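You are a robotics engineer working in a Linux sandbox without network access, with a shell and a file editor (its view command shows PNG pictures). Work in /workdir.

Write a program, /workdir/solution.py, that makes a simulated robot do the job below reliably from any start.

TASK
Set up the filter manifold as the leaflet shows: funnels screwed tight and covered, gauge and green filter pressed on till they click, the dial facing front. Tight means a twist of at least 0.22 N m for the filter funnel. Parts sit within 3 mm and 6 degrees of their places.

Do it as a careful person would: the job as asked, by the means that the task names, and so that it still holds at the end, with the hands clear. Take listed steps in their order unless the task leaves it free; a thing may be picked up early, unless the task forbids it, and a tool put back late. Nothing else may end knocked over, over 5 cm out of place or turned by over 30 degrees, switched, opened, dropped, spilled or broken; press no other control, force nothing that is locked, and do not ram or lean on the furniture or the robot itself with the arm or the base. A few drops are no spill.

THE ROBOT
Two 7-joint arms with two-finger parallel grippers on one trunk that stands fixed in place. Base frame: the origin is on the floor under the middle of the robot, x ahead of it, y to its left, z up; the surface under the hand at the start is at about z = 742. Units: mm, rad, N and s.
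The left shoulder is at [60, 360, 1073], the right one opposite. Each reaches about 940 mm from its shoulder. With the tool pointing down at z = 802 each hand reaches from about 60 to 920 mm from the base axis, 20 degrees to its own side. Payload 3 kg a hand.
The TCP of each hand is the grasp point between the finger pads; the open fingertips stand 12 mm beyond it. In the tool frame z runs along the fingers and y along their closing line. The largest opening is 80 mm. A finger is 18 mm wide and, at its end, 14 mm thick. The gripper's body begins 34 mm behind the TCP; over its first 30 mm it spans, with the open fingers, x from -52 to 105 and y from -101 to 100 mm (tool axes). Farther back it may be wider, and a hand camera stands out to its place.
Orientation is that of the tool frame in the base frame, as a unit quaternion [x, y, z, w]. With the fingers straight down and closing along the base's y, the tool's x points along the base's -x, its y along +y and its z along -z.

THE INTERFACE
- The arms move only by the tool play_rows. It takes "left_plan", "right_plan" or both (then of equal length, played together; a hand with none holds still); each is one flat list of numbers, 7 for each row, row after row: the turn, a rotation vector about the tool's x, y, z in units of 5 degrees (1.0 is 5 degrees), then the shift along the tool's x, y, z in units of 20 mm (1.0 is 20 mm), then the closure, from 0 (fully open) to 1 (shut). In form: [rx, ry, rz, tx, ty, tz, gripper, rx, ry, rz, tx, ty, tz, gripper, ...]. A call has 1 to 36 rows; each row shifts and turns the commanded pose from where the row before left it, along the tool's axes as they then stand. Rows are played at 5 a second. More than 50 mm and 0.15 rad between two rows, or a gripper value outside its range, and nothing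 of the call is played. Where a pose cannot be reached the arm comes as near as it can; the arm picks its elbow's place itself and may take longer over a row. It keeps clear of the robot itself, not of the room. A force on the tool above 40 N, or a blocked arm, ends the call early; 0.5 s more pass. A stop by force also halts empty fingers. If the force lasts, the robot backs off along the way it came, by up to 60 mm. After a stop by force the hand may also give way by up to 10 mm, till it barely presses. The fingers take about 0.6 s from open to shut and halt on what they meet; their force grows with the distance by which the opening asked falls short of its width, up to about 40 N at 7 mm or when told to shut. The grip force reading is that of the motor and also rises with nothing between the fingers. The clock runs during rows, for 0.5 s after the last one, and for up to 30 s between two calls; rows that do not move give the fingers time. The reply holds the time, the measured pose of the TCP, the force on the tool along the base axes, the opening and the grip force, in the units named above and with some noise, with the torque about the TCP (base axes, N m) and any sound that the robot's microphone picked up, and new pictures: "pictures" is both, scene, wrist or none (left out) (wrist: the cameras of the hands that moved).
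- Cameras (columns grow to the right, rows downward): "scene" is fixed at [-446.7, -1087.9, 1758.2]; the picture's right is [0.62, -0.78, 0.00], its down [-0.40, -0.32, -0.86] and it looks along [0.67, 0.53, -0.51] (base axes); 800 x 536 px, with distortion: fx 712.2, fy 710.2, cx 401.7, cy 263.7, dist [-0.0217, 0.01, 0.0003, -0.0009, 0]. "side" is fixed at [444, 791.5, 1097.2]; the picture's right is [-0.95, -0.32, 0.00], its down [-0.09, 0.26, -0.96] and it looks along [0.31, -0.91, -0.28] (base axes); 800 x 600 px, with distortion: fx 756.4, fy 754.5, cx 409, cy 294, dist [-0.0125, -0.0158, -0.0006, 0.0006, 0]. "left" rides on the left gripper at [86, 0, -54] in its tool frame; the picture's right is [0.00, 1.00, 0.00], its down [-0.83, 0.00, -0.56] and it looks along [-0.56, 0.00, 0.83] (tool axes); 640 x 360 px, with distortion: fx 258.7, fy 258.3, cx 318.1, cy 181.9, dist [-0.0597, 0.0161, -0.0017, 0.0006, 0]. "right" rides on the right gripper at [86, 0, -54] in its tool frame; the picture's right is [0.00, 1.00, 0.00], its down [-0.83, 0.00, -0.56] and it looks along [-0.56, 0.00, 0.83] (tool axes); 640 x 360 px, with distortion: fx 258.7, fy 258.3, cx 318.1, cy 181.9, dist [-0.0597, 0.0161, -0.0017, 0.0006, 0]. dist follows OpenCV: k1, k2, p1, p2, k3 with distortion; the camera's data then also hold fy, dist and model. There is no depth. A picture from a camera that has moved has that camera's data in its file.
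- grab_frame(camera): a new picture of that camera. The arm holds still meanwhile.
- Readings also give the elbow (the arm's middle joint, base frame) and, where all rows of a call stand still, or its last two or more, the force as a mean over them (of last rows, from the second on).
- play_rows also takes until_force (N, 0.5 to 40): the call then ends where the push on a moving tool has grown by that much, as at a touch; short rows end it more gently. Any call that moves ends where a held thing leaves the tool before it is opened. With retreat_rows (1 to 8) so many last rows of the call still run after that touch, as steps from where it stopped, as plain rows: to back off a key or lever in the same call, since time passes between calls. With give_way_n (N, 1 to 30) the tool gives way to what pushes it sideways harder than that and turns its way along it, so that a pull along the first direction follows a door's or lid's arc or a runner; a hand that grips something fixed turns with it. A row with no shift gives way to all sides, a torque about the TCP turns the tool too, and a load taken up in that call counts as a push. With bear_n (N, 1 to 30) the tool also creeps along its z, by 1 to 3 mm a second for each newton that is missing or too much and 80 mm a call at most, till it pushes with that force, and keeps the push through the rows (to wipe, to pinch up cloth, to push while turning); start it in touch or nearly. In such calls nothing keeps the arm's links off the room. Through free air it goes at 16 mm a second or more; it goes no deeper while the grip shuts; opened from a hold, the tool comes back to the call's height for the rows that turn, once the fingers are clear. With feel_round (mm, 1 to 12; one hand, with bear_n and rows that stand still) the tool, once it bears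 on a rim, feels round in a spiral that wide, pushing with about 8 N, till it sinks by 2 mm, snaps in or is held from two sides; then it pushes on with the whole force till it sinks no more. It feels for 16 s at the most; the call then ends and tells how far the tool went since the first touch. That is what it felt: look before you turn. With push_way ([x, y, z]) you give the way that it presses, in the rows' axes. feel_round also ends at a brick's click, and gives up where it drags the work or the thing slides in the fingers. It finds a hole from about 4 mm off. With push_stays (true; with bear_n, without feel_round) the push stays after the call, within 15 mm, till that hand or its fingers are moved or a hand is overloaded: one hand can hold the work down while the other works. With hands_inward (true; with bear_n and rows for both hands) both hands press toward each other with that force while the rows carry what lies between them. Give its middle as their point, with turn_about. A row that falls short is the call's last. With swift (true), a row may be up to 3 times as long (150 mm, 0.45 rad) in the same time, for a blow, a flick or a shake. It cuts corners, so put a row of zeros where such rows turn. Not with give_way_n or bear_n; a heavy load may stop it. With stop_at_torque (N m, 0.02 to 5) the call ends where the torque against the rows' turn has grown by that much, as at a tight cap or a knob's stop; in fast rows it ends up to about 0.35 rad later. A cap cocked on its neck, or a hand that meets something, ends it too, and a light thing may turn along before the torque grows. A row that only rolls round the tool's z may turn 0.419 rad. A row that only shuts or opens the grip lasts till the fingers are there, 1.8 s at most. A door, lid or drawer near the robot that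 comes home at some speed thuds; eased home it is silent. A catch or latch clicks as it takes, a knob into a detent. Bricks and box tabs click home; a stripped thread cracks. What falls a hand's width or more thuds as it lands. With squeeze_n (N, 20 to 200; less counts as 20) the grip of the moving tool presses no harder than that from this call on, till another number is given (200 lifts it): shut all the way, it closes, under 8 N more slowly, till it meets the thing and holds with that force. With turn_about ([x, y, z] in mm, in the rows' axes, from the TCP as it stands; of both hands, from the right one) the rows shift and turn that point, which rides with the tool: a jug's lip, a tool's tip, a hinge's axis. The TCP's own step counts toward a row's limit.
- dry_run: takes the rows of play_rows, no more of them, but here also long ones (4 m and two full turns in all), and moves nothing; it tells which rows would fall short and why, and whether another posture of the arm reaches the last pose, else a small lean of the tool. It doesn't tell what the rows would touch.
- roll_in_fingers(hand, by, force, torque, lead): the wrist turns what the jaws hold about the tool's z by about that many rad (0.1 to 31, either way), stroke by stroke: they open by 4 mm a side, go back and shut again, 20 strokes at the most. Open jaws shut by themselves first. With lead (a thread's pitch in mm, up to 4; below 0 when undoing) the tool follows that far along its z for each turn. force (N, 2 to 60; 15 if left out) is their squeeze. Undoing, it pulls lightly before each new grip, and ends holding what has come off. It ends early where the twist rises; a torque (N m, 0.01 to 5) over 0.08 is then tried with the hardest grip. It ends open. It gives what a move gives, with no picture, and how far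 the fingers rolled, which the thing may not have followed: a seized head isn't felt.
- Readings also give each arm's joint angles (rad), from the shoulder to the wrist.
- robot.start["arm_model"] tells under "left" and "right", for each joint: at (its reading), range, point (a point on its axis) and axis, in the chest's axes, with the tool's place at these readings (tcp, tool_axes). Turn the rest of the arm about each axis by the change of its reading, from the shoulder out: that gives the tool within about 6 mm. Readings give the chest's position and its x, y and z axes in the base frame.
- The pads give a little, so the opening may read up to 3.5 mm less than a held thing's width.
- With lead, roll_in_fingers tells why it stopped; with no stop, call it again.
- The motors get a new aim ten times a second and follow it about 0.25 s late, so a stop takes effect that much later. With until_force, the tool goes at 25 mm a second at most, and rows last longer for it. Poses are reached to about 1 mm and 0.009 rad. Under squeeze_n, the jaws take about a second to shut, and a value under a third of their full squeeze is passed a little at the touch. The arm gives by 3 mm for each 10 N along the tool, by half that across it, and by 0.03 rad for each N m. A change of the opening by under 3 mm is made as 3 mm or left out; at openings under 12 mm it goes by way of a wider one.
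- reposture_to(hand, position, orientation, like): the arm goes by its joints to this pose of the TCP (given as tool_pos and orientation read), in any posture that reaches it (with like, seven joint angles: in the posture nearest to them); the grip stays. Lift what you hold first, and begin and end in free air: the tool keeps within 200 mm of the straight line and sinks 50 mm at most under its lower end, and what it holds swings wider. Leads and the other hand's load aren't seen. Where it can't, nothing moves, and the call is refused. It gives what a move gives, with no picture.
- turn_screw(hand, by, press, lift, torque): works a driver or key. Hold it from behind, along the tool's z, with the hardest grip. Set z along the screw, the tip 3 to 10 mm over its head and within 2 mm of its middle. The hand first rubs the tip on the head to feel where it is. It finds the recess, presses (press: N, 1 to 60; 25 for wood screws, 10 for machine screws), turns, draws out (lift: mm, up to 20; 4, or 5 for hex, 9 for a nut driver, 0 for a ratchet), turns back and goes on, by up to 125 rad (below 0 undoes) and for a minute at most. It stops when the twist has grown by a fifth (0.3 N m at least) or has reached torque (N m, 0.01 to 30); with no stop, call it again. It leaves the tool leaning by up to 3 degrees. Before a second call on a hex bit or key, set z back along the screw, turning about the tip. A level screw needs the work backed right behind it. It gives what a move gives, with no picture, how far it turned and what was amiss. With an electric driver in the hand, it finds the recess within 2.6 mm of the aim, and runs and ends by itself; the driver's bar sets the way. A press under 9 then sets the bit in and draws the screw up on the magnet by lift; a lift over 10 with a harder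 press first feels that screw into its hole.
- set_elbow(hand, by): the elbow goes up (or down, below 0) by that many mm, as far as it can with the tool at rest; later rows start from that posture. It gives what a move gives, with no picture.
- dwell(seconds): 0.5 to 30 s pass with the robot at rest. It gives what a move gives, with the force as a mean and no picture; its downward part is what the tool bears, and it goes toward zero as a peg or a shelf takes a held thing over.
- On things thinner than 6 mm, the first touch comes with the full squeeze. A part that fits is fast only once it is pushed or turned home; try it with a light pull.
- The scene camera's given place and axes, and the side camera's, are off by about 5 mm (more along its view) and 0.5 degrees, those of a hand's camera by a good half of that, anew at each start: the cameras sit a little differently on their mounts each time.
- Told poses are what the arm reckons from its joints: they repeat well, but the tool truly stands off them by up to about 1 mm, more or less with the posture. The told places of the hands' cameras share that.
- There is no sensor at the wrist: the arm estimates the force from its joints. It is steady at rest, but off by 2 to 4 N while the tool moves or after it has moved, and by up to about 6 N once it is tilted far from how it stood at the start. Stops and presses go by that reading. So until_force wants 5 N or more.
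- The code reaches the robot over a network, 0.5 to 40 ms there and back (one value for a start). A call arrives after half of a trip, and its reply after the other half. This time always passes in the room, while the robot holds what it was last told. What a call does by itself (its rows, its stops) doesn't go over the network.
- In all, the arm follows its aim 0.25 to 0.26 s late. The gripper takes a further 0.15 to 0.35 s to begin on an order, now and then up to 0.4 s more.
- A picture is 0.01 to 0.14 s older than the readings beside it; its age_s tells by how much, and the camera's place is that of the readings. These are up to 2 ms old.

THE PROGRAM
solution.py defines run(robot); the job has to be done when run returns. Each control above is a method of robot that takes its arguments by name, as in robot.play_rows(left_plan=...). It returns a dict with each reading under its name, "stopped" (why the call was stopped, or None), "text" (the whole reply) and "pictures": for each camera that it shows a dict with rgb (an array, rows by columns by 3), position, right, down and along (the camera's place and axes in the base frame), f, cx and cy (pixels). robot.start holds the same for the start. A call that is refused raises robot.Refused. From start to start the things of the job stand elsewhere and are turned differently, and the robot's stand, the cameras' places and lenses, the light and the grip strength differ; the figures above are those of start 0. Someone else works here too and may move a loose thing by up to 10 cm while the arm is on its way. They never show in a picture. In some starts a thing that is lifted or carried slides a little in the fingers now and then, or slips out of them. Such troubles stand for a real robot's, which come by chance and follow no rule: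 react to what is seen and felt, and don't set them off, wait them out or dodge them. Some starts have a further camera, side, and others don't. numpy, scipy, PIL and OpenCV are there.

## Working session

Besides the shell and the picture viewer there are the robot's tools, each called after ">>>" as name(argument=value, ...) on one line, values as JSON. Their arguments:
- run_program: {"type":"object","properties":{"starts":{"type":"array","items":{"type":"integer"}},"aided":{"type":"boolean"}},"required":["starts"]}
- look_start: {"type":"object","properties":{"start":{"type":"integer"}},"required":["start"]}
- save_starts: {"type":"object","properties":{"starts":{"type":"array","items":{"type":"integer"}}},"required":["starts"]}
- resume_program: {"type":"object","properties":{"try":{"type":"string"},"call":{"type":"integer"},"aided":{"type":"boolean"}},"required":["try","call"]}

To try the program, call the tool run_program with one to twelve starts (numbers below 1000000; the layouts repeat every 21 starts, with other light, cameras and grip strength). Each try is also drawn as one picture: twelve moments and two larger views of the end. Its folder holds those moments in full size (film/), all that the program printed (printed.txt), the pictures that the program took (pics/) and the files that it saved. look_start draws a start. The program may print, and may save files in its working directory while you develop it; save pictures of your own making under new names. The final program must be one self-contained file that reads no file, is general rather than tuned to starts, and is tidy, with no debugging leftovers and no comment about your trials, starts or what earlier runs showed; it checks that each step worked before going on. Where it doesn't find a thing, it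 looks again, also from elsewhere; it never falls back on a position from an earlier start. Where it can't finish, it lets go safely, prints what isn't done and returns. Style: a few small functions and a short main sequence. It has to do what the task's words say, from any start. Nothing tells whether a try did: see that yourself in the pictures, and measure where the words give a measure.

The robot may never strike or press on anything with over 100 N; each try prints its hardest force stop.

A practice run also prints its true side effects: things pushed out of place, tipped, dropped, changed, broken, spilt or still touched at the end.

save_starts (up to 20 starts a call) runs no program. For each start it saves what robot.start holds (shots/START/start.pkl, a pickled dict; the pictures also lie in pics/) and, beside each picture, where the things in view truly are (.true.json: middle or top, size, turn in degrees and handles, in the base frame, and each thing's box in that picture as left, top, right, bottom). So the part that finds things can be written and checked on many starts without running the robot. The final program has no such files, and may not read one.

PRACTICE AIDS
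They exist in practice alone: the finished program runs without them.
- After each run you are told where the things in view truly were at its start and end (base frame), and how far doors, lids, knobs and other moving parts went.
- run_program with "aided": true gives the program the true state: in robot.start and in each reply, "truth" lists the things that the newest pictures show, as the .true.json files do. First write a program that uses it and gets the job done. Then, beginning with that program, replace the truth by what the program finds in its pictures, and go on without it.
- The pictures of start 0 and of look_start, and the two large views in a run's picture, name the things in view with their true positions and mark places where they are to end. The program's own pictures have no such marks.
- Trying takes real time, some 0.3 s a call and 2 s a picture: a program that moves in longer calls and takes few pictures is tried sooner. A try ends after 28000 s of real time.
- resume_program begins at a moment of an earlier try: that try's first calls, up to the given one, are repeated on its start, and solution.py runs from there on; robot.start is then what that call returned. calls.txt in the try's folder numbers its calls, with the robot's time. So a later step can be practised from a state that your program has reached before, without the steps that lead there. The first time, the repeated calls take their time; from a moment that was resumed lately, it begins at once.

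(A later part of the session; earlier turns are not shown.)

```bash
cd /workdir && cat dev/aided1.py
```

```text
import numpy as np, json
np.set_printoptions(suppress=True)
from scipy.spatial.transform import Rotation as Rot
UP=np.array([0,0,1.])
def facing(heading,lean):
    return Rot.from_euler('ZY',[heading,180-lean],degrees=True)
def yawed(a): return Rot.from_euler('z',a,degrees=True)
class Trouble(Exception): pass
LOG=[]; N=[0]
class Hand:
    def __init__(s,robot,name,cell):
        s.robot,s.name,s.reply,s.cell=robot,name,robot.start,cell
        s.side=1 if name=='left' else -1
        s.shoulder=np.array([60,360*s.side,1073.]); s.closure=0.
        s.aim,s.aim_rot=s.pos,s.rot
    def read(s,k): return s.reply[f'{s.name}_{k}']
    pos=property(lambda s:np.array(s.read('tool_pos')))
    rot=property(lambda s:Rot.from_quat(s.read('orientation')))
    def play(s,rows,tag='',**k):
        s.reply=l=s.robot.play_rows(**{s.name+'_plan':[float(x) for x in np.ravel(rows)]},**k); N[0]+=1
        for r in rows:
            s.aim=s.aim+s.aim_rot.apply(np.array(r[3:6])*20); s.aim_rot=s.aim_rot*Rot.from_rotvec(np.array(r[:3])*5,degrees=True)
        extra=[x[:150] for x in l['text'].split('\n') if not x.startswith(('left_','right_','chest','clock','truth')) and 'joints allow' not in x]
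        print(N[0],tag,s.name[0],'t',l['clock'],s.pos,'d',(s.pos-s.aim).round(1),(s.rot*s.aim_rot.inv()).as_rotvec(degrees=True).round(1),'F',l.get(s.name+'_mean force',s.read('ft_force')),'T',s.read('wrist_torque'),'o',s.read('opening'),s.read('grip_force'),extra or '')
        if l.get('pictures'):
            LOG.append(dict(n=N[0],tag=tag,hand=s.name,pos=list(s.pos),quat=list(s.rot.as_quat()),opening=s.read('opening'),truth=l.get('truth',[]),cam=list(map(float,l['pictures'][s.name]['position']))))
            json.dump(LOG,open('log.json','w'))
            s.cell.truth=l.get('truth',[])
        if l['stopped'] or 'out of reach' in l['text']: s.aim,s.aim_rot=s.pos,s.rot
        return l
    def rows(s,path,step=35,turn=8):
        out=[];p0,R0=s.aim,s.aim_rot
        for p,R in path:
            R=R0 if R is None else R
            d=np.array(p,float)-p0; w=(R0.inv()*R).as_rotvec(degrees=True)
            n=int(max(1,np.ceil(np.linalg.norm(d)/step),np.ceil(np.linalg.norm(w)/turn)))
            for i in range(n):
                out.append([*(w/n/5),*((R0*Rot.from_rotvec(w*i/n,degrees=True)).inv().apply(d/n)/20),s.closure])
            p0,R0=np.array(p,float),R
        return out
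    def follow(s,path,step=35,turn=8,still=1,**k):
        rows=s.rows(path,step,turn)+[[0]*6+[s.closure]]*still
        while len(rows)>36:
            if s.play(rows[:36],**{a:b for a,b in k.items() if a!='pictures'})['stopped']: return s.reply
            rows=rows[36:]
        return s.play(rows,**k)
    def go(s,p,R=None,**k): return s.follow([(p,R)],**k)
    def jaws(s,opening,**k):
        s.closure=float(np.clip(1-opening/80,0,1)); return s.play([[0]*6+[s.closure]]*2,**{'tag':'jaws',**k})
    def stretch(s,p,R):
        z=R.apply(UP); v=p-207*z-s.shoulder; e=v-z*(v@z); return np.linalg.norm(v-88*e/np.linalg.norm(e))
def box(x,y,z,n=(3,3,2)): return np.array(np.meshgrid(*[np.linspace(*r,k) for r,k in zip((x,y,z),n)])).reshape(3,-1).T
def hull(opening):
    h=opening/2
    f=np.r_[box((-9,9),(h,h+14),(12,12)),box((-10,10),(h+19,h+19),(-5,-5)),box((-11,11),(h+25,h+25),(-23,-34))]
    return np.r_[f,f*[1,-1,1],box((-22,22),(-101,101),(-34,-70),(3,15,2)),box((-52,-29),(-18,18),(-43,-80)),box((96,96),(-13,13),(-46,-46)),box((110,110),(-13,13),(-66,-66)),box((75,75),(-13,13),(-60,-60))]
KINDS={'gauge':dict(name='vacuum gauge',grip=45,width=44,radius=23,height=67,lean=15),
 'filter':dict(name='pump guard filter',grip=26,width=50,radius=25,height=48,lean=10),
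 'support':dict(name='membrane support',grip=27,width=40,radius=20,height=26,lean=10),
 'funnel':dict(name='filter funnel',grip=72,width=58,radius=29,height=80,lean=25),
 'cover':dict(name='funnel cover',grip=26,width=16,radius=30,height=29,lean=10)}
class Part:
    def __init__(s,kind,pos,yaw): s.kind=kind; s.__dict__.update(KINDS[kind]); s.pos=pos; s.yaw=yaw; s.seat=None
def foot(t,h): return np.array([*t['centre'][:2],(t['centre'][2]-h/2+t['foot_top_z'][0]+t['foot_top_z'][1]-h)/3])
class Cell:
    def __init__(s,robot):
        s.left,s.right=Hand(robot,'left',s),Hand(robot,'right',s); s.parts=[]; s.table=742
    def other(s,h): return s.left if h is s.right else s.right
    def at(s,y,z,x=0): return s.M+yawed(s.yaw).apply([x,y,z])
    def park(s,h):
        p=np.array([520,430*h.side,s.table+300])
        if np.linalg.norm(h.aim-p)>5: h.follow([([*h.aim[:2],max(h.aim[2],s.table+240)],None),(p,facing(0,0))],step=48,tag='park')
    def see_manifold(s):
        for t in s.truth:
            if t['name']=='filter manifold':
                M=np.array([*t['centre'][:2],t['foot_top_z'][0]])
                if hasattr(s,'M') and (np.linalg.norm(M-s.M)>1.5 or t['yaw']+90!=s.yaw): print('## manifold moved',M-s.M,t['yaw']+90-s.yaw)
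                s.M,s.yaw,s.table=M,t['yaw']+90,M[2]
        for p in s.parts:
            if p.seat: p.pos=s.at(*p.seat)
    def survey(s):
        for h,y in ((s.left,230),(s.right,-430),(s.right,-110)):
            s.park(s.other(h))
            h.go([680,y,s.table+280],facing(0,-10),step=48,pictures='wrist',tag='survey')
            for t in s.truth:
                for k,d in KINDS.items():
                    if t['name']==d['name'] and all(np.linalg.norm(p.pos[:2]-t['centre'][:2])>10 for p in s.parts): s.parts.append(Part(k,foot(t,d['height']),t['yaw']+90))
            s.see_manifold()
        print('## found',len(s.parts),s.M,s.yaw)
    def posts(s,but):
        c=[(*p.pos[:2],p.radius,p.pos[2]+p.height) for p in s.parts if p is not but]
        c+=[(*s.at(y,0)[:2],22,s.table+90) for y in (-81.5,0,81.5)]
        c+=[(*s.at(y,0)[:2],16,s.table+56) for y in range(-160,161,20)]
        c+=[(*s.at(y,0,x)[:2],10,s.table+56) for y in (-120,120) for x in (-50,-35,-20,20,35,50)]
        c+=[(*s.at(y,0,-30)[:2],12,s.table+70) for y in (-81.5,0,81.5)]
        return np.array(c)
    def clearance(s,p,R,opening,but):
        q=p+R.apply(hull(opening)); c=s.posts(but)
        d=np.linalg.norm(q[:,None,:2]-c[:,:2],axis=2)-c[:,2]; e=q[:,None,2]-c[:,3]
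        far=np.linalg.norm(q[:,:2]-p[:2],axis=1)>70
        return min(np.maximum(d,e).min(),q[far,2].min()-s.table-21)
    def stance(s,h,part,p,lean,fixed=None):
        radial=np.degrees(np.arctan2(*(p-h.shoulder)[1::-1])); best=None
        for hd in ([fixed] if fixed is not None else np.arange(-60,61,5)):
            R=facing(hd,lean); c=s.clearance(p,R,part.width+14,part); st=h.stretch(p,R)
            cost=3*max(0,8-c)+.5*max(0,st-680)+20*max(0,st-705)+.02*abs(hd-radial/2)
            if best is None or cost<best[0]: best=(cost,hd,c,st)
        return best
    def plan(s,h,part,goal,yaw):
        g=part.kind=='gauge'; best=None
        for lean in range(part.lean,36,5):
            a=s.stance(h,part,part.pos+UP*part.grip,lean,part.yaw if g else None); b=s.stance(h,part,goal+UP*part.grip,lean,yaw if g else None)
            cost=a[0]+b[0]+.4*(lean-part.lean)
            if best is None or cost<best[0]: best=(cost,lean,a,b)
        return best
    def travel(s,h,p,R,hang,**k):
        but=k.pop('but',None); z=max(p[2],h.aim[2]); c=s.posts(but); w=(h.aim_rot.inv()*R).as_rotvec(); pts=hull(80)
        for f in np.linspace(0,1,30):
            o=h.aim+(p-h.aim)*f; q=(h.aim_rot*Rot.from_rotvec(w*f)).apply(pts)
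            if but: q=np.r_[q,box((-but.radius,but.radius),(-but.radius,but.radius),(-hang,-hang))]
            near=np.linalg.norm(q[:,None,:2]+o[:2]-c[:,:2],axis=2)-c[:,2]<15
            if near.any(): z=max(z,(c[:,3]-q[:,None,2])[near].max()+15)
        return h.follow([([*h.aim[:2],z],None),([*p[:2],z],R),(p,R)],**k)
    def see(s,part,near,maxd=1e9):
        c=[t for t in s.truth if t['name']==part.name and all(np.linalg.norm(q.pos[:2]-t['centre'][:2])>12 or abs(q.pos[2]-t['foot_top_z'][0])>12 for q in s.parts if q is not part and q.kind==part.kind)]
        if not c: return None
        t=min(c,key=lambda t:np.linalg.norm(foot(t,part.height)-near))
        return t if np.linalg.norm(foot(t,part.height)-near)<maxd else None
    def pick(s,h,part,goal,yaw):
        s.park(s.other(h))
        for _ in range(4):
            cost,lean,a,b=s.plan(h,part,goal,yaw); R=facing(a[1],lean)
            print('## plan',part.kind,h.name,round(cost,1),lean,np.round(a,1),np.round(b,1))
            h.closure=1-min(80,part.width+24)/80
            s.travel(h,part.pos+UP*(part.height+65),R,25,pictures='wrist',tag='over '+part.kind); s.see_manifold()
            t=s.see(part,part.pos)
            if t is None:
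                h.go(h.aim+[-60,0,120],facing(0,0),pictures='both',tag='search'); t=s.see(part,part.pos)
                if t is None: raise Trouble('not found')
            if t['tilt']>20: raise Trouble('toppled %s'%t)
            d=foot(t,part.height)-part.pos; part.pos=part.pos+d; part.yaw=t['yaw']+90
            if np.linalg.norm(d)<4: break
            print('## MOVED',part.kind,d,t)
        p=part.pos+UP*part.grip
        h.go(p+UP*25,pictures='wrist',tag='near '+part.kind,step=20)
        t=s.see(part,part.pos,4)
        if t is None: print('## LATE MOVE'); h.go(p+UP*80); return s.pick(h,part,goal,yaw)
        h.go(p+(h.aim-h.pos),step=10,tag='at '+part.kind)
        h.jaws(0,pictures='wrist',tag='grip '+part.kind)
        if abs(h.read('opening')-part.width)>5: raise Trouble('grip')
        s.inhand(h,part)
        h.go(h.aim+UP*22,step=6,still=0,tag='lift '+part.kind)
        if h.reply['stopped']: s.inhand(h,part)
        return facing(b[1],lean),lean,b[1]
    def inhand(s,h,part):
        if not h.reply.get('pictures'): h.play([[0]*6+[h.closure]]*8,pictures='both',tag='relook')
        t=s.see(part,h.pos-UP*part.grip)
        if h.read('opening')<part.width-6:
            h.go([h.aim[0]-80,h.aim[1],s.table+260],facing(0,0),pictures='wrist',tag='lost',still=10)
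            raise Trouble('LOST %s'%s.see(part,h.pos-UP*260))
        off=foot(t,part.height)-h.pos
        print('## inhand',part.kind,h.rot.inv().apply(np.array(t['centre'])-h.pos).round(1),t['tilt'],t['yaw'])
        return off
    def bring(s,h,part,where,R,gap):
        s.travel(h,where()+UP*(part.grip+gap+35),R,max(part.grip,25),but=part,step=30,pictures='wrist',tag='above '+part.kind); off=s.inhand(h,part); s.see_manifold()
        if np.linalg.norm((where()-h.pos)[:2])>8: return s.bring(h,part,where,R,gap)
        for g in (gap+12,gap+4):
            h.go(where()+UP*g-off+(h.aim-h.pos),step=6,pictures='wrist',tag='hover '+part.kind); off=s.inhand(h,part); s.see_manifold()
        h.go(where()-UP*4-off+(h.aim-h.pos),step=1.5,until_force=6,pictures='wrist',tag='touch '+part.kind)
        off=s.inhand(h,part); print('## touch',part.kind,(h.pos+off-where()).round(1))
    def release(s,h,part,where):
        h.jaws(part.width+12,tag='open '+part.kind); part.pos=where()
        h.go(h.aim+UP*(part.height-part.grip+55),step=20,pictures='wrist',tag='done '+part.kind); s.see_manifold()
        t=s.see(part,where()); print('## placed',part.kind,(foot(t,part.height)-where()).round(1),t['tilt'],t['yaw']+90-s.yaw)
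    def mount(s,kind,y,z,gap):
        part=min((p for p in s.parts if p.kind==kind and not p.seat),key=lambda p:p.pos[0]); where=lambda:s.at(y,z); s.now=part
        cost,h=min(((s.plan(h,part,where(),s.yaw)[0],h) for h in (s.left,s.right)),key=lambda c:c[0])
        if cost>14:
            h=s.left if part.pos[1]>0 else s.right
            spot=np.array([s.M[0]-185,np.clip(s.M[1]+30,-130,0),s.table])
            R,_,_=s.pick(h,part,spot,0); s.bring(h,part,lambda:spot,R,2); s.release(h,part,lambda:spot); h=s.other(h)
        R,lean,hd=s.pick(h,part,where(),s.yaw)
        if kind=='funnel':
            ok=[a for a in range(-40,86,5) if h.stretch(where()+UP*part.grip,facing(a,lean))<700 and s.clearance(where()+UP*(part.grip-6),facing(a,lean),66,part)>2]
            runs=np.split(ok,np.where(np.diff(ok)>5)[0]+1); run_=max(runs,key=len); hi=run_[-1]; lo=max(run_[0],hi-90); R=facing(hi,lean); print('## range',runs)
        s.bring(h,part,where,R,gap)
        if kind in('gauge','filter'):
            F0=np.array(h.read('ft_force'))
            for i in range(16):
                if 'snap' in h.reply['text']: break
                h.go(h.aim-UP*3+.2*(h.read('ft_force')-F0)*[1,1,0],step=1.5,still=2,tag='press')
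                if h.read('ft_force')[2]>33: break
            print('## snap' if 'snap' in h.reply['text'] else '## NO SNAP',h.read('ft_force'))
            h.go([*h.aim[:2],h.pos[2]-1],step=5)
        if kind=='funnel':
            total=0;stops=0
            for i in range(30):
                p=s.at(y,z+part.grip-.7-min(6,(total+hi-lo)/120))
                r=h.go(p,facing(lo,lean),turn=3 if total+hi-lo<660 else 1.5,stop_at_torque=.55,tag='stroke')
                ey=h.rot.apply([0,1,0]); total+=hi-np.degrees(np.arctan2(-ey[0],ey[1]))
                h.jaws(66,pictures='wrist' if r['stopped'] or i in(0,4) else 'none',tag='screw'); t=s.see(part,where()); s.see_manifold(); print('## screw',round(total),t['yaw'],t['foot_top_z'][0]-s.table,t['tilt'],bool(r['stopped']))
                stops=stops+1 if r['stopped'] else 0
                if stops>=2 or total>900: break
                h.go(s.at(y,z+part.grip-min(6,total/120)),facing(hi,lean),still=0,tag='back'); h.jaws(0)
            z-=6
        s.release(h,part,where); part.seat=(y,z)
def run(robot):
    c=Cell(robot)
    try:
        c.survey()
        for job in [('gauge',152,56,14),('filter',-152,56,14)]+[(kind,y,z,gap) for kind,z,gap in (('support',74,16),('funnel',86,14),('cover',155,5)) for y in (81.5,0,-81.5)]:
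            if job[0]=='cover' and not any(p.kind=='funnel' and p.seat and p.seat[0]==job[1] for p in c.parts): continue
            try: c.mount(*job)
            except Trouble as e: print('## TROUBLE',e); c.parts.remove(c.now)
        print('## ALL DONE')
    except Trouble as e: print('## TROUBLE',e)
    c.park(c.left); c.park(c.right)
    c.right.go([680,-110,c.table+280],facing(0,0),pictures='both',tag='final')
```

```bash
cd /workdir && cat dev/data.py dev/t_survey.py dev/t_track.py dev/worst.py; ls runs/013_start0 runs/013_start0/film; tail -30 runs/013_start0/printed.txt | cut -c1-260
```

```text
import json,glob,numpy as np,sys
from PIL import Image
from scipy.spatial.transform import Rotation as Rot
def entries(run):
    L=json.load(open(run+'/log.json')); out=[]
    files=[(f,json.load(open(f))) for f in sorted(glob.glob(run+'/pics/*_left.json')+glob.glob(run+'/pics/*_right.json'),key=lambda f:int(f.split('/')[-1].split('_')[0]))]
    i=0
    for e in L:
        for j in range(i,len(files)):
            f,d=files[j]
            if e['hand'] in f and np.abs(np.array(d['position'])-e['cam']).max()<.06:
                e['file']=f[:-5]+'.png'; e['data']=d; e['run']=run; out.append(e); i=j+1; break
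    return out
def pic(e):
    d=dict(e['data']); d['rgb']=np.array(Image.open(e['file']).convert('RGB')); return d
def tile(ims,cols,out='/tmp/m.png'):
    h=max(i.shape[0] for i in ims); w=max(i.shape[1] for i in ims)
    W=np.zeros((h*((len(ims)+cols-1)//cols),w*cols,3),np.uint8)
    for k,i in enumerate(ims): W[(k//cols)*h:(k//cols)*h+i.shape[0],(k%cols)*w:(k%cols)*w+i.shape[1]]=i
    Image.fromarray(W).save(out)
exec(open('/workdir/dev/vis.py').read())
def work(r):
    E=[e for e in entries(r) if e['tag']=='survey']; V=[view(e) for e in E]; T=sum([things(e) for e in E],[]); out=[]
    for vi in (0,4,3):
        t0=time.time(); f=search(Thing(MANIFOLD,np.zeros(3),UPRIGHT),V[vi],V,742); m=f[0]
        bad=[t.score for t in f if norm(miss(t,T)[0])>5]
        out.append(f"{r[-8:]} man{vi} {m.score:.2f} {miss(m,T)[0]} F {max(bad+[0]):.2f} {time.time()-t0:.1f}s ")
    for k in PARTS[1:]:
        t0=time.time(); f=sum([search(Thing(k,np.zeros(3),UPRIGHT),v,V,m.pos[2]+3,[m]) for v in V],[]); f.sort(key=lambda t:-t.score)
        good=[t for t in f if norm(miss(t,T)[0])<25]; bad=[t for t in f if t not in good]; G={}
        for t in good: G.setdefault(tuple(miss(t,T)[1].t['centre']),t)
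        free=[t for t in bad if not any(clash(t,o) for o in T)]
        out.append(f"\n   {k.name[-6:]} "+' '.join(f"{t.score:.2f}/{norm(miss(t,T)[0]):.1f}" for t in G.values())+f" F {max([t.score for t in bad]+[0]):.2f} {free and (round(free[0].score,2),(free[0].pos-m.pos).round())} {time.time()-t0:.1f}s")
    return ''.join(out)
with Pool(2) as p:
    for o in p.imap(work,[r for r in RUNS if '015' in r]): print(o)
exec(open('/workdir/dev/vis.py').read())
def work(r):
    rng=np.random.default_rng(1); out=[]
    for e in entries(r):
        tag,*kn=e['tag'].split()
        if tag not in('over','near','grip','above','hover','done','screw'): continue
        k={'gauge':GAUGE,'filter':FILTER,'support':SUPPORT,'funnel':FUNNEL,'cover':COVER}[kn[0] if kn else 'funnel']
        T=things(e); v=view(e); c=[t for t in T if t.kind is k and norm((t.middle-v.tool_pos)[:2])<12 and t.t['tilt']<4]
        if not c: continue
        t=c[0]; O=[o for o in T if o is not t and o.t['tilt']<10]; t0=time.time()
        if tag in('grip','above','hover'):
            for big in (0,1) if tag!='grip' else ():
                g=t.moved(rng.uniform(-1,1,3)*([.7,.7,5] if big else .5)+Z*5*big,Rot.from_rotvec(v.tool_rot.apply(Y)*rng.uniform(-1,1)*(10 if big else .5),degrees=True))
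                f=track_held(g,v); out.append((k.name,'held%d'%big,f.score,0,*v.tool_rot.inv().apply(f.pos-t.pos),abs(f.tilt-t.t['tilt']),(e,f)))
            m=[o for o in O if o.kind is MANIFOLD]
            if m and (tag=='above' or tag=='hover' and t.pos[2]-m[0].pos[2]-k.seat-k.depth>9 and k is not FUNNEL) and abs(t.pos[0]-m[0].pos[0])<30:
                m=m[0]; on=[o for o in O if o.pos[2]>m.pos[2]+40]; loc=lambda o:min(STATIONS+NIPPLES,key=lambda y:abs(y-m.rot.inv().apply(o.pos-m.pos)[1]))
                m=replace(m,extras=tuple(l.placed(np.array([0,loc(o),o.kind.seat])) for o in on for l in o.kind.lathes))
                g=m.moved(rng.uniform(-1,1,3)*[4,4,1],turned(rng.uniform(-.7,.7)))
                f=track(g,v,[o for o in T if o not in on and o.kind is not MANIFOLD],NUDGED,grid(span(8,1),span(8,1),[0]))
                s=np.array([0,loc(t),k.seat]); out.append((k.name,'seat',f.score,0,*(f.at(s)-m.at(s)),np.degrees((f.rot*m.rot.inv()).magnitude()),(e,f)))
        else:
            sh=grid(span(12,1.2),span(12,1.2),span(3,3))
            f=track(t.moved(rng.uniform(-1,1,3)*([6,6,3] if tag=='over' else 1.5)),v,O,FREE,sh)
            w=track(t.moved(turned(rng.uniform(0,360)).apply(X)*rng.uniform(25,80)),v,O,FREE,sh)
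            out.append((k.name,tag,f.score,w.score if norm(w.pos-t.pos)>5 else 0,*(centre(f)-centre(t)),abs(f.tilt-t.t['tilt']),(e,f)))
    return out
with Pool(2) as p: S=sum(p.map(work,[r for r in RUNS if '015' not in r],1),[])
pickle.dump(S,open('/tmp/track.pkl','wb'))
for key in sorted({s[:2] for s in S}):
    a=np.array([s[2:-1] for s in S if s[:2]==key])
    print(key[0][-7:],key[1],len(a),'score',np.percentile(a[:,0],[0,10,50]),'false %.2f'%a[:,1].max(),'mean',a[:,2:].mean(0).round(1),'sd',a[:,2:5].std(0).round(1),'max',abs(a[:,2:]).max(0).round(1))
exec(open('/workdir/dev/vis.py').read())
S=pickle.load(open('/tmp/track.pkl','rb')); ims=[]
for a in sys.argv[1:]:
    k,tag,by,n=a.split(':')
    L=sorted([s for s in S if s[0].endswith(k) and s[1]==tag],key=lambda s:s[2] if by=='s' else -norm(np.array(s[4:7])))[:int(n)]
    for s in L:
        e,f=s[-1]; v=view(e); p=f.edges(v.eye,2.5)[0]; sc=1.8
        ims.append(label(crop(v,draw(v,p[v.shows(p)],s=sc,gain=1.5),f.middle if tag!='seat' else np.r_[v.tool_pos[:2],f.pos[2]+85],sc,316,300),f"{e['run'][-8:]} {e['n']} {e['tag']} {s[2]:.2f}\n{np.array(s[4:8]).round(1)}"))
tile(ims,6)
runs/013_start0:
calls.txt
film
film.png
log.json
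pics
printed.txt
solution.py

runs/013_start0/film:
00_0s.png
01_37s.png
02_61s.png
03_101s.png
04_128s.png
05_182s.png
06_231s.png
07_329s.png
08_407s.png
09_563s.png
10_662s.png
11_735s.png
276 near cover r t 697.7 [ 724.2 -496.7  797.7] d [ 2.2 -0.7  0.9] [0.  0.  0.5] F [0.0, -0.2, 1.2] T [-0.02, -0.04, 0.19] o 39.9 0.0 
277 at cover r t 699.1 [ 722.5 -496.6  771.8] d [ 2.7 -1.3  0.8] [0.  0.  0.5] F [0.0, -0.2, 0.7] T [0.03, -0.06, 0.21] o 39.9 0.1 
278 grip cover r t 700.4 [ 722.4 -496.5  771.6] d [ 2.6 -1.2  0.6] [0.  0.  0.5] F [-0.46, -0.01, 0.49] T [0.02, -0.11, 0.23] o 16.8 40.1 
## inhand cover [ 2.4 -0.5 11.4] 0 -95.0
279 lift cover r t 701.8 [ 722.7 -496.5  794.3] d [ 2.9 -1.2  1.3] [0.  0.  0.5] F [-0.4, 0.0, -1.1] T [0.15, 0.05, -0.16] o 16.8 40.1 
280 above cover r t 706.5 [ 815.4 -128.6  962.9] d [-0.6  0.4 -0.1] [ 0.  -0.3  0.5] F [-0.32, 0.11, 0.79] T [-0.11, -0.21, 0.18] o 16.8 40.2 
## inhand cover [ 2.4 -0.3 10.6] 0 -80.0
281 hover cover r t 708.1 [ 816.1 -128.5  939.8] d [-0.9  0.5 -0. ] [-0.1 -0.4  0.5] F [-0.3, 0.1, 0.9] T [0.08, -0.2, 0.12] o 16.8 39.8 
## inhand cover [ 3.3 -0.3 11.4] 0 -80.0
282 hover cover r t 709.2 [ 817.7 -128.9  932.3] d [-0.3  0.1  0.3] [ 0.  -0.3  0.5] F [0.2, -0.3, 2.0] T [-0.03, 0.01, 0.05] o 16.8 40.1 
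## inhand cover [ 2.7  0.  11. ] 0 -80.0
283 touch cover r t 712.0 [ 816.7 -128.8  920.6] d [-0.3  0.2  2.1] [ 0.  -0.3  0.5] F [0.0, 0.3, 4.1] T [-0.08, 0.17, 0.21] o 16.8 40.0 
## inhand cover [ 2.8 -0.1 11.3] 0 -80.0
## touch cover [ 0.   0.  -2.2]
284 open cover r t 713.3 [ 816.8 -128.8  918.4] d [-0.2  0.2 -0.1] [ 0.  -0.3  0.5] F [0.24, 0.17, 1.96] T [-0.03, -0.02, 0.14] o 28.1 0.0 
285 done cover r t 714.7 [ 816.2 -128.3  977. ] d [-0.8  0.7  0.5] [ 0.  -0.3  0.5] F [0.1, 0.2, -0.7] T [-0.01, 0.02, 0.07] o 28.1 0.0 
## placed cover [ 0.   0.  -2.2] 0 14.0
## plan cover right 1.2 10 [  0.   -5.   37.5 661.9] [  1.2   5.    7.6 643.9]
286 over cover r t 719.9 [ 824.3 -505.   840.9] d [3.3 0.  1.1] [-0.1  0.   0.9] F [-1.5, 0.2, -0.7] T [0.14, -0.26, 0.02] o 39.9 0.0 
287 near cover r t 721.2 [ 824.3 -505.2  797.8] d [ 3.3 -0.2  1. ] [-0.1 -0.1  0.4] F [-0.7, 0.3, 0.2] T [-0.09, -0.21, -0.03] o 39.9 0.1 
288 at cover r t 722.6 [ 821.4 -504.8  772.3] d [3.7 0.  1.4] [-0.1 -0.1  0.4] F [-0.6, 0.6, 2.1] T [-0.04, -0.09, 0.24] o 39.9 0.2 
289 grip cover r t 723.9 [ 821.5 -504.8  772.3] d [3.8 0.  1.4] [-0.1 -0.1  0.4] F [-0.55, 0.56, 2.32] T [-0.05, -0.1, 0.23] o 16.8 39.7 
## inhand cover [ 2.6 -0.2 12. ] 0 -95.0
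290 lift cover r t 725.3 [ 821.4 -504.9  793.9] d [ 3.7 -0.1  1. ] [-0.1 -0.1  0.4] F [-0.2, 1.6, -1.1] T [-0.15, -0.1, -0.02] o 16.8 40.0 
291 above cover r t 726.6 [ 820.4 -504.7  902.6] d [  10.1 -294.4  -60.4] [-0.  -0.1 -9.7] F [0.0, 0.6, 0.2] T [0.03, -0.1, 0.1] o 0.0 31.2 ['stopped in row 4 (right hand): the held thing left the tool; the commanded pose is now the measured one']
292 lost r t 730.0 [ 740.8 -504.8 1001.8] d [ 0.4 -0.1 -0.2] [-0.1 -0.1 -0.2] F [-0.59, 0.45, 0.72] T [-0.13, -0.05, -0.03] o 0.0 30.5 
## TROUBLE LOST {'name': 'funnel cover', 'centre': [821.0, -507.0, 760.0], 'size': [60.0, 60.0, 29.0], 'yaw': -96.0, 'tilt': 0, 'foot_top_z': [746.0, 775.0]}
## ALL DONE
293 park r t 731.9 [ 519.4 -430.3 1042.5] d [-0.6 -0.3  0.5] [-0.1 -0.2 -0.2] F [0.5, -0.1, 0.3] T [0.25, -0.01, -0.03] o 0.0 31.0 
294 final r t 734.9 [ 678.7 -110.3 1021.8] d [-1.3 -0.3 -0.2] [-0.2 -0.1 -0.1] F [-1.0, -0.7, 0.1] T [0.22, -0.1, -0.02] o 0.0 31.6 
```

View /workdir/start0/pics/000_side.png

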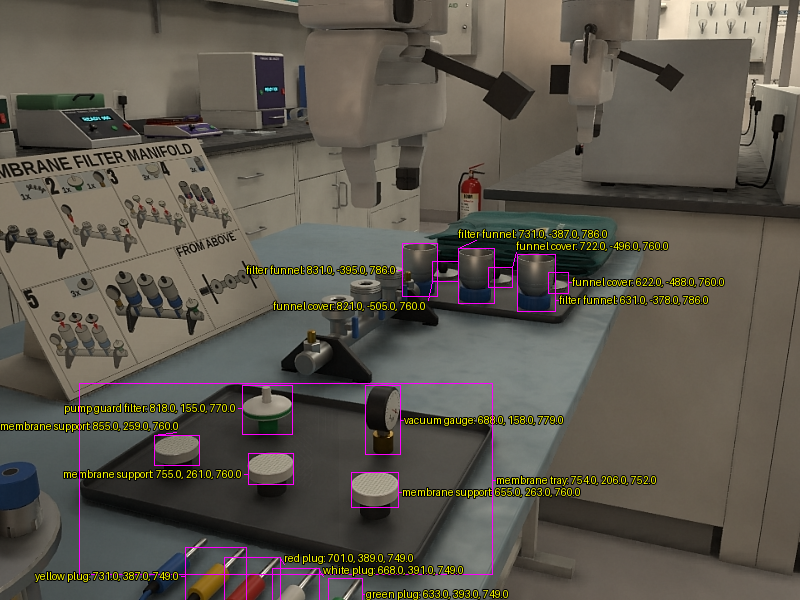

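View /workdir/start0/pics/000_scene.png

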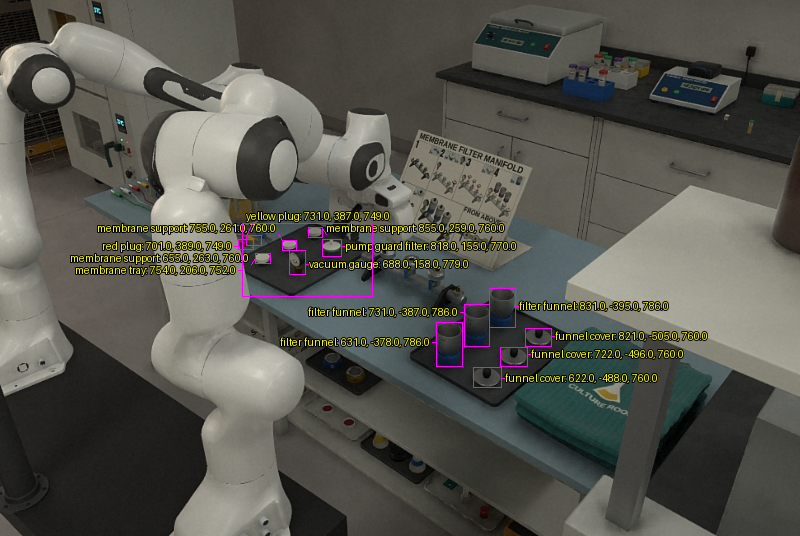

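```bash
cd /workdir && grep -H -E "TROUBLE|MOVED|LATE|left the tool|thud|NO SNAP" runs/01[0-3]*/printed.txt | cut -c1-330; echo; grep -h "## plan" runs/013_start{0,15}/printed.txt | uniq | cut -c1-120; grep -h "## range" runs/013*/printed.txt | tr -s ' ' | cut -c1-200
```

```text
runs/012_start8/printed.txt:## NO SNAP [-9.2, -1.4, 14.2]
runs/012_start8/printed.txt:86 above support l t 171.7 [647.6 -25.9 910.1] d [  8.6  30.1 106.1] [0.2 0.1 1.3] F [0.2, 0.8, 1.8] T [-0.13, 0.07, -0.21] o 0.0 30.1 ['heard: thud', 'stopped in row 16 (left hand): the held thing left the tool; the commanded pose is now the measured one']
runs/012_start8/printed.txt:## TROUBLE LOST {'name': 'membrane support', 'centre': [536.0, -27.0, 753.0], 'size': [40.0, 40.0, 26.0], 'yaw': -88.0, 'tilt': 49, 'foot_top_z': [726.0, 780.0]}
runs/013_start0/printed.txt:## TROUBLE toppled {'name': 'pump guard filter', 'centre': [661.0, -143.0, 764.0], 'size': [50.0, 50.0, 48.0], 'yaw': -115.0, 'tilt': 56, 'foot_top_z': [723.0, 806.0]}
runs/013_start0/printed.txt:## TROUBLE grip
runs/013_start0/printed.txt:291 above cover r t 726.6 [ 820.4 -504.7  902.6] d [  10.1 -294.4  -60.4] [-0.  -0.1 -9.7] F [0.0, 0.6, 0.2] T [0.03, -0.1, 0.1] o 0.0 31.2 ['stopped in row 4 (right hand): the held thing left the tool; the commanded pose is now the measured one']
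runs/013_start0/printed.txt:## TROUBLE LOST {'name': 'funnel cover', 'centre': [821.0, -507.0, 760.0], 'size': [60.0, 60.0, 29.0], 'yaw': -96.0, 'tilt': 0, 'foot_top_z': [746.0, 775.0]}
runs/013_start2/printed.txt:## MOVED filter [  8. -57.   0.] {'name': 'pump guard filter', 'centre': [634.0, -187.0, 766.0], 'size': [50.0, 50.0, 48.0], 'yaw': -104.0, 'tilt': 0, 'foot_top_z': [742.0, 790.0]}
runs/013_start2/printed.txt:## MOVED filter [  2. -19.   0.] {'name': 'pump guard filter', 'centre': [636.0, -206.0, 766.0], 'size': [50.0, 50.0, 48.0], 'yaw': -104.0, 'tilt': 0, 'foot_top_z': [742.0, 790.0]}

## plan gauge left 11.9 25 [  0.2  -1.   29.  512.4] [  7.8  -3.    5.7 681.2]
## plan filter left 0.1 10 [  0.  -10.    8.8 672.2] [  0.  -20.   33.6 625.8]
## plan filter right 0.6 10 [  0.   10.   33.6 524.3] [  0.5  30.    8.4 640.4]
## plan support left 0.0 10 [  0.   -5.   39.6 492.9] [  0.  -20.   34.6 625.7]
## plan support right 12.4 20 [  0.   10.   16.4 500.8] [  8.3  25.    5.3 676.7]
## plan support left 0.0 10 [  0.   -5.   39.6 589.9] [  0.  -20.   34.6 625.7]
## plan support right 8.8 10 [  0.   10.   34.6 524. ] [  8.8  10.    5.1 674.5]
## plan support left 2.0 15 [  0.   -5.   30.6 674. ] [  0.  -20.   25.6 612.9]
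## plan support right 8.8 10 [  0.   10.   34.6 524. ] [  8.8   5.    5.1 650.5]
## plan funnel right 0.0 25 [  0.    0.   30.3 417.4] [  0.   10.   20.3 661.8]
## plan funnel right 0.6 25 [  0.    0.   29.3 515.1] [  0.5  35.   10.6 630.5]
## plan funnel right 0.6 25 [  0.    0.   30.4 613.6] [  0.6  35.   11.3 605.7]
## plan cover right 7.6 15 [  0.   -5.   28.4 455.4] [  5.6  20.    7.1 685.2]
## plan cover right 1.2 10 [  0.   -5.   37.5 564.8] [  1.2  10.    7.6 669.3]
## plan cover right 1.2 10 [  0.   -5.   37.5 661.9] [  1.2   5.    7.6 643.9]
## plan gauge left 8.4 15 [  0.2   2.   37.2 520. ] [  8.2   3.    5.7 682. ]
## plan filter left 0.3 10 [  0.3 -20.   14.4 659. ] [  0.  -15.   33.6 601.6]
## plan filter right 0.7 10 [  0.   15.   33.6 557.7] [  0.7  40.   11.1 676.2]
## plan support left 0.1 10 [  0.   -5.   39.6 479.7] [  0.  -15.   34.6 601.4]
## plan support right 22.1 25 [  2.7  15.    7.1 524.4] [ 13.5  30.    5.2 689.3]
## plan support left 0.1 10 [  0.    0.   39.6 576.9] [  0.  -15.   34.6 601.4]
## plan support right 12.1 20 [  0.   15.   16.4 533.6] [  8.1  10.    5.3 674.5]
## plan support left 0.1 10 [  0.    0.   39.6 674.8] [  0.  -15.   34.6 601.4]
## plan support right 11.1 15 [  0.   15.   25.6 544.7] [  9.1  40.    5.2 671.2]
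## plan funnel right 2.1 30 [  0.    0.   30.3 441.5] [  0.   15.   20.1 674.6]
## plan funnel right 0.6 25 [  0.    0.   30.4 547.7] [  0.6  40.    9.2 659.8]
## plan funnel right 1.0 25 [  0.4  20.   11.8 649.7] [  0.7  40.    9.2 646.2]
## plan cover right 13.0 25 [  0.   -5.   10.  473.2] [  7.   25.    6.3 683.5]
## plan cover right 7.5 15 [  0.   -5.   28.4 589. ] [  5.4  20.    7.1 685. ]
## plan cover right 7.9 15 [  3.1  -5.   28.4 686.1] [  2.8   5.    7.1 665.3]
## range [array([-35, -30, -25, -20, -15, -10, -5, 0, 5, 10, 15, 20, 25,
## range [array([-40, -35, -30]), array([15, 20, 25, 30, 35, 40, 45, 50, 55, 60, 65, 70, 75, 80, 85])]
## range [array([-40, -35, -30]), array([15, 20, 25, 30, 35, 40, 45, 50, 55, 60, 65, 70, 75, 80, 85])]
## range [array([-20, -15, -10, -5, 0, 5, 10, 15, 20, 25, 30, 35, 40,
## range [array([-40, -35, -30, -25, -20]), array([25, 30, 35, 40, 45, 50, 55, 60, 65, 70, 75, 80])]
## range [array([-40, -35, -30, -25, -20]), array([25, 30, 35, 40, 45, 50, 55, 60, 65, 70, 75, 80, 85])]
## range [array([-40, -35, -30, -25, -20, -15, -10, -5, 0, 5, 10, 15, 20,
## range [array([-40, -35, -30]), array([15, 20, 25, 30, 35, 40, 45, 50, 55, 60, 65, 70, 75, 80, 85])]
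## range [array([-40, -35, -30]), array([15, 20, 25, 30, 35, 40, 45, 50, 55, 60, 65, 70, 75, 80, 85])]
## range [array([-15, -10, -5, 0, 5, 10, 15, 20, 25, 30, 35, 40, 45,
## range [array([-40, -35, -30, -25]), array([20, 25, 30, 35, 40, 45, 50, 55, 60, 65, 70, 75, 80, 85])]
## range [array([-40, -35, -30, -25]), array([20, 25, 30, 35, 40, 45, 50, 55, 60, 65, 70, 75, 80, 85])]
```

```bash
cd /workdir && grep -E "press|touch gauge|touch filter|snap" runs/013_start2/printed.txt | cut -c1-220; grep -E "stroke|## screw|back|touch funnel" runs/013_start2/printed.txt | head -48 | cut -c1-260
```

```text
14 touch gauge r t 28.6 [826.5 -53.1 844.7] d [-0.1  0.2  4.9] [ 0.   0.2 -0. ] F [-0.8, 1.3, -1.1] T [-0.19, -0.1, 0.03] o 43.1 29.8 ["stopped in row 16 (right hand): the force on the tool changed by as much as was aske
## touch gauge [0.1 0.8 1.2]
15 press r t 29.9 [826.8 -53.  844.6] d [0.3 0.1 2.9] [-0.  -0.2 -0. ] F [-1.89, 0.83, 2.94] T [-0.21, -0.04, 0.03] o 43.1 30.3 
16 press r t 31.5 [826.9 -52.9 844.5] d [0.6 0.3 5.8] [-0.  -0.4 -0. ] F [-1.72, -0.2, 6.85] T [-0.25, -0.06, 0.03] o 43.1 29.2 
17 press r t 33.0 [827.  -53.  844.5] d [0.9 0.5 8.8] [ 0.1 -0.5  0. ] F [-1.86, 0.64, 9.57] T [-0.26, -0.06, 0.03] o 43.1 30.0 
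18 press r t 34.6 [827.5 -53.  844.2] d [ 1.6  0.7 11.5] [ 0.1 -0.7  0. ] F [-2.75, 0.16, 13.67] T [-0.3, -0.07, 0.02] o 43.1 30.0 
19 press r t 36.1 [827.4 -53.4 843.1] d [ 1.9  0.5 13.4] [ 0.3 -1.  -0.1] F [-3.51, -0.65, 16.95] T [-0.11, -0.12, -0.02] o 43.1 29.5 ['heard: snap']
## snap [-4.2, -0.7, 17.2]
32 touch filter l t 64.9 [ 627.2 -129.9  768.4] d [ 1.2 -0.9  4.7] [ 0.  -0.3  0.1] F [-1.2, -0.1, -1.0] T [0.01, 0.08, -0.02] o 48.5 30.4 ["stopped in row 8 (left hand): the force on the tool changed by as much as was a
## touch filter [0.  0.  0.3]
46 touch filter r t 95.9 [ 794.5 -356.   825.5] d [1.1 0.7 6.2] [-0.1 -0.3 -0.2] F [-2.5, -0.4, 0.8] T [-0.04, -0.29, -0.11] o 48.6 30.2 ["stopped in row 16 (right hand): the force on the tool changed by as much as was a
## touch filter [0.9 0.2 1.3]
47 press r t 97.2 [ 794.6 -356.   825.3] d [0.1 0.  2.8] [ 0.1 -0.1  0. ] F [-4.36, -0.46, 5.41] T [0.01, -0.28, -0.1] o 48.6 30.3 
48 press r t 98.8 [ 794.5 -356.   825.2] d [0.4 0.  5.7] [ 0.1 -0.3  0. ] F [-3.92, -0.83, 9.74] T [0.03, -0.24, -0.07] o 48.6 30.1 
49 press r t 100.3 [ 794.6 -356.   825.2] d [0.8 0.1 8.7] [ 0.1 -0.3  0. ] F [-5.89, -0.86, 14.67] T [0.02, -0.21, -0.07] o 48.6 30.2 
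50 press r t 101.9 [ 794.5 -356.1  825.1] d [ 1.4  0.1 11.6] [ 0.1 -0.6  0. ] F [-4.29, 0.3, 18.86] T [0.01, -0.25, -0.04] o 48.6 30.1 
51 press r t 103.4 [ 794.  -356.3  824. ] d [ 1.2 -0.3 13.5] [ 0.3 -0.6  0. ] F [-6.16, 0.53, 21.19] T [0.12, -0.19, -0.07] o 48.6 29.2 ['heard: snap']
## snap [-6.2, 0.6, 21.2]
122 touch funnel r t 259.4 [ 819.6 -123.1  900.8] d [-0.5  0.7  5.1] [-0.1 -0.   0.2] F [-2.5, 2.3, -1.6] T [-0.09, -0.24, -0.22] o 58.0 30.3 ["stopped in row 16 (right hand): the force on the tool changed by as much as was asked; the commanded pose now lies o
## touch funnel [0.5 0.9 0. ]
123 stroke r t 267.2 [ 819.5 -122.9  900.4] d [-0.   1.   1.9] [-0.1 -0.1 -0.1] F [-6.5, 3.7, 1.9] T [-0.22, -0.36, 0.03] o 58.0 30.5 
## screw 90 -97.0 85.0 0 False
125 back r t 272.3 [ 819.6 -124.4  898.1] d [ 0.1 -0.5 -1.1] [-0.2 -0.2 -0.2] F [-2.2, 0.2, 1.0] T [-0.17, -0.23, -0.08] o 66.0 0.2 
127 stroke r t 280.9 [ 819.4 -122.7  897.8] d [-0.1  1.2  0. ] [-0.1  0.1 -0.2] F [-6.1, 2.6, -3.0] T [-0.06, -0.42, 0.11] o 58.0 30.3 
## screw 180 -97.0 85.0 0 False
129 back r t 285.4 [ 818.7 -124.5  899.5] d [-0.8 -0.6  1. ] [-0.2 -0.1  0.2] F [-1.7, 1.8, -0.7] T [-0.06, -0.24, -0.08] o 66.0 0.0 
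131 stroke r t 294.2 [ 818.1 -122.5  899.6] d [-1.4  1.4  2.6] [-0.1  0.   0.2] F [-4.8, 2.1, -0.2] T [-0.03, -0.21, -0.01] o 57.8 30.1 
## screw 270 -97.0 85.0 0 False
133 back r t 298.9 [ 819.1 -124.6  901.1] d [-0.4 -0.7  3.4] [-0.2 -0.2  0.3] F [-2.8, 1.3, -2.1] T [-0.03, -0.2, -0.2] o 65.8 0.0 
135 stroke r t 308.1 [ 817.8 -122.1  900.3] d [-1.7  1.8  4. ] [-0.2 -0.1  0.2] F [-6.2, 2.2, -0.8] T [0.01, -0.38, -0.02] o 57.7 29.9 
## screw 360 -97.0 85.0 0 False
137 back r t 312.6 [ 818.6 -124.8  901.4] d [-0.9 -0.9  4.4] [-0.4 -0.3 -0. ] F [-1.4, 1.0, -0.4] T [-0.05, -0.18, -0.1] o 65.8 0.1 
139 stroke r t 321.4 [ 817.2 -121.9  901.4] d [-2.3  2.   5.8] [-0.3  0.   0.1] F [-3.7, 3.8, -1.9] T [-0.05, -0.24, -0.1] o 57.6 29.9 
## screw 450 -98.0 82.0 0 False
141 back r t 326.1 [ 818.7 -124.   902.4] d [-0.8 -1.1  6.1] [-0.6 -0.4 -0. ] F [-1.3, 1.7, -0.1] T [-0.11, -0.22, -0.16] o 65.6 0.1 
143 stroke r t 334.7 [ 817.5 -121.6  901.9] d [-2.   1.3  7.1] [-0.3 -0.1  0.1] F [-8.5, 4.1, -2.0] T [-0.26, -0.54, -0.09] o 57.6 29.8 
## screw 540 -98.0 82.0 0 False
145 back r t 339.2 [ 818.1 -124.3  903.3] d [-1.4 -1.4  7.8] [-0.3 -0.6  0.2] F [-2.7, -0.2, -2.0] T [0.11, -0.2, -0.13] o 65.6 0.1 
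147 stroke r t 347.5 [ 816.8 -121.2  903.2] d [-2.7  1.7  9.1] [-0.4 -0.3 -0. ] F [-5.9, 4.7, -2.1] T [-0.19, -0.43, -0.02] o 57.5 30.3 
## screw 630 -98.0 82.0 0 False
149 back r t 352.1 [ 817.9 -124.4  904.2] d [-1.6 -1.5  9.4] [-0.5 -0.4 -0.1] F [-1.8, 1.0, -1.0] T [0.06, -0.26, -0.04] o 66.5 0.1 
151 stroke r t 361.7 [ 816.1 -123.1  904.2] d [-3.4 -0.2 10.3] [-0.5  0.1  0.5] F [-10.0, -1.3, 0.3] T [-0.2, -0.46, -0.11] o 57.4 30.0 
152 stroke r t 367.4 [ 816.4 -120.9  904.1] d [-3.1  2.  10.8] [-0.3  0.1  0.5] F [-4.1, 5.8, 0.0] T [-0.13, -0.27, 0.2] o 57.4 30.3 
## screw 719 -98.0 82.0 0 False
154 back r t 372.1 [ 817.3 -124.3  905.3] d [-2.2 -1.4 11.3] [-0.3 -0.1  0.2] F [-1.9, 1.2, -0.7] T [-0.02, -0.15, -0.24] o 66.4 0.1 
156 stroke r t 378.8 [ 817.1 -124.3  906.5] d [-2.4 -1.4 12.9] [-0.2 -0.  33.4] F [-1.5, 2.3, -0.2] T [-0.07, -0.49, -0.43] o 56.8 27.8 ['stopped in row 16 (right hand): the torque grew by the amount asked; the commanded pose is now the measured one']
## screw 739 -13.0 80.0 0 True
158 back r t 381.3 [ 818.5 -122.8  893.3] d [-0.  -0.9 -0.7] [0.3 0.  0.6] F [-3.9, 1.7, 1.0] T [-0.21, -0.49, -0.16] o 66.7 0.1 
160 stroke r t 385.3 [ 818.1 -121.6  893.6] d [-0.4  0.3  0. ] [ 0.2 -0.1 49.2] F [-4.7, -0.4, -0.8] T [0.1, -0.57, -0.59] o 57.7 30.0 ['stopped in row 6 (right hand): the torque grew by the amount asked; the commanded pose is now the measured one']
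## screw 744 -15.0 80.0 0 True
172 touch funnel r t 409.9 [ 809.6 -203.1  900.2] d [ 0.6 -0.1  3.2] [-0.1  0.   0.9] F [-2.1, 2.4, -2.3] T [-0.14, -0.09, -0.14] o 58.0 29.6 ["stopped in row 13 (right hand): the force on the tool changed by as much as was asked; the commanded pose now lies o
## touch funnel [0. 0. 0.]
173 stroke r t 415.5 [ 809.6 -202.9  899.9] d [-0.4  0.1  1.2] [-0.1 -0.2 -0.3] F [-10.1, -0.1, 0.3] T [-0.15, -0.48, -0.24] o 58.0 30.1 
## screw 70 -77.0 85.0 0 False
175 back r t 420.1 [ 811.  -202.4  898.9] d [ 1.   0.6 -0.5] [-0.2 -0.1 -0. ] F [-2.9, 1.0, -0.6] T [-0.05, -0.27, -0.26] o 66.0 0.0 
177 stroke r t 427.9 [ 810.2 -202.8  898.4] d [0.2 0.2 0.3] [-0.2  0.   0. ] F [-5.7, 0.8, -1.1] T [-0.15, -0.25, -0.12] o 57.8 29.7 
## screw 140 -77.0 85.0 0 False
179 back r t 432.0 [ 810.1 -203.2  899.6] d [ 0.1 -0.2  0.8] [-0.1 -0.1 -0. ] F [-2.7, 1.9, -3.8] T [0.17, -0.28, -0.16] o 65.8 0.1 
181 stroke r t 439.4 [ 809.9 -203.1  899.2] d [-0.1 -0.1  1.7] [ 0.  -0.2 -0.1] F [-3.6, 0.6, -1.3] T [0.0, -0.45, -0.01] o 57.4 30.1 
## screw 210 -77.0 85.0 0 False
183 back r t 442.9 [ 809.8 -203.3  901. ] d [-0.2 -0.3  2.8] [0.1 0.1 0.3] F [-3.1, 1.8, -1.6] T [-0.07, -0.34, -0.06] o 66.4 0.0 
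185 stroke r t 450.4 [ 809.3 -203.   900.3] d [-0.7  0.   3.3] [ 0.2 -0.2  0.3] F [-4.3, 0.9, -0.7] T [-0.16, -0.34, -0.14] o 57.0 30.1 
## screw 280 -77.0 85.0 0 False
187 back r t 454.0 [ 809.4 -203.5  902. ] d [-0.6 -0.5  4.3] [0.  0.  0.4] F [-2.5, 0.5, -0.1] T [0.05, -0.24, -0.22] o 66.0 0.1 
189 stroke r t 461.4 [ 809.1 -203.   901.5] d [-0.9  0.   5.1] [-0.   0.1  0.4] F [-5.4, 1.8, -1.2] T [-0.14, -0.43, -0.13] o 56.9 29.7 
## screw 350 2.0 83.0 0 False
```

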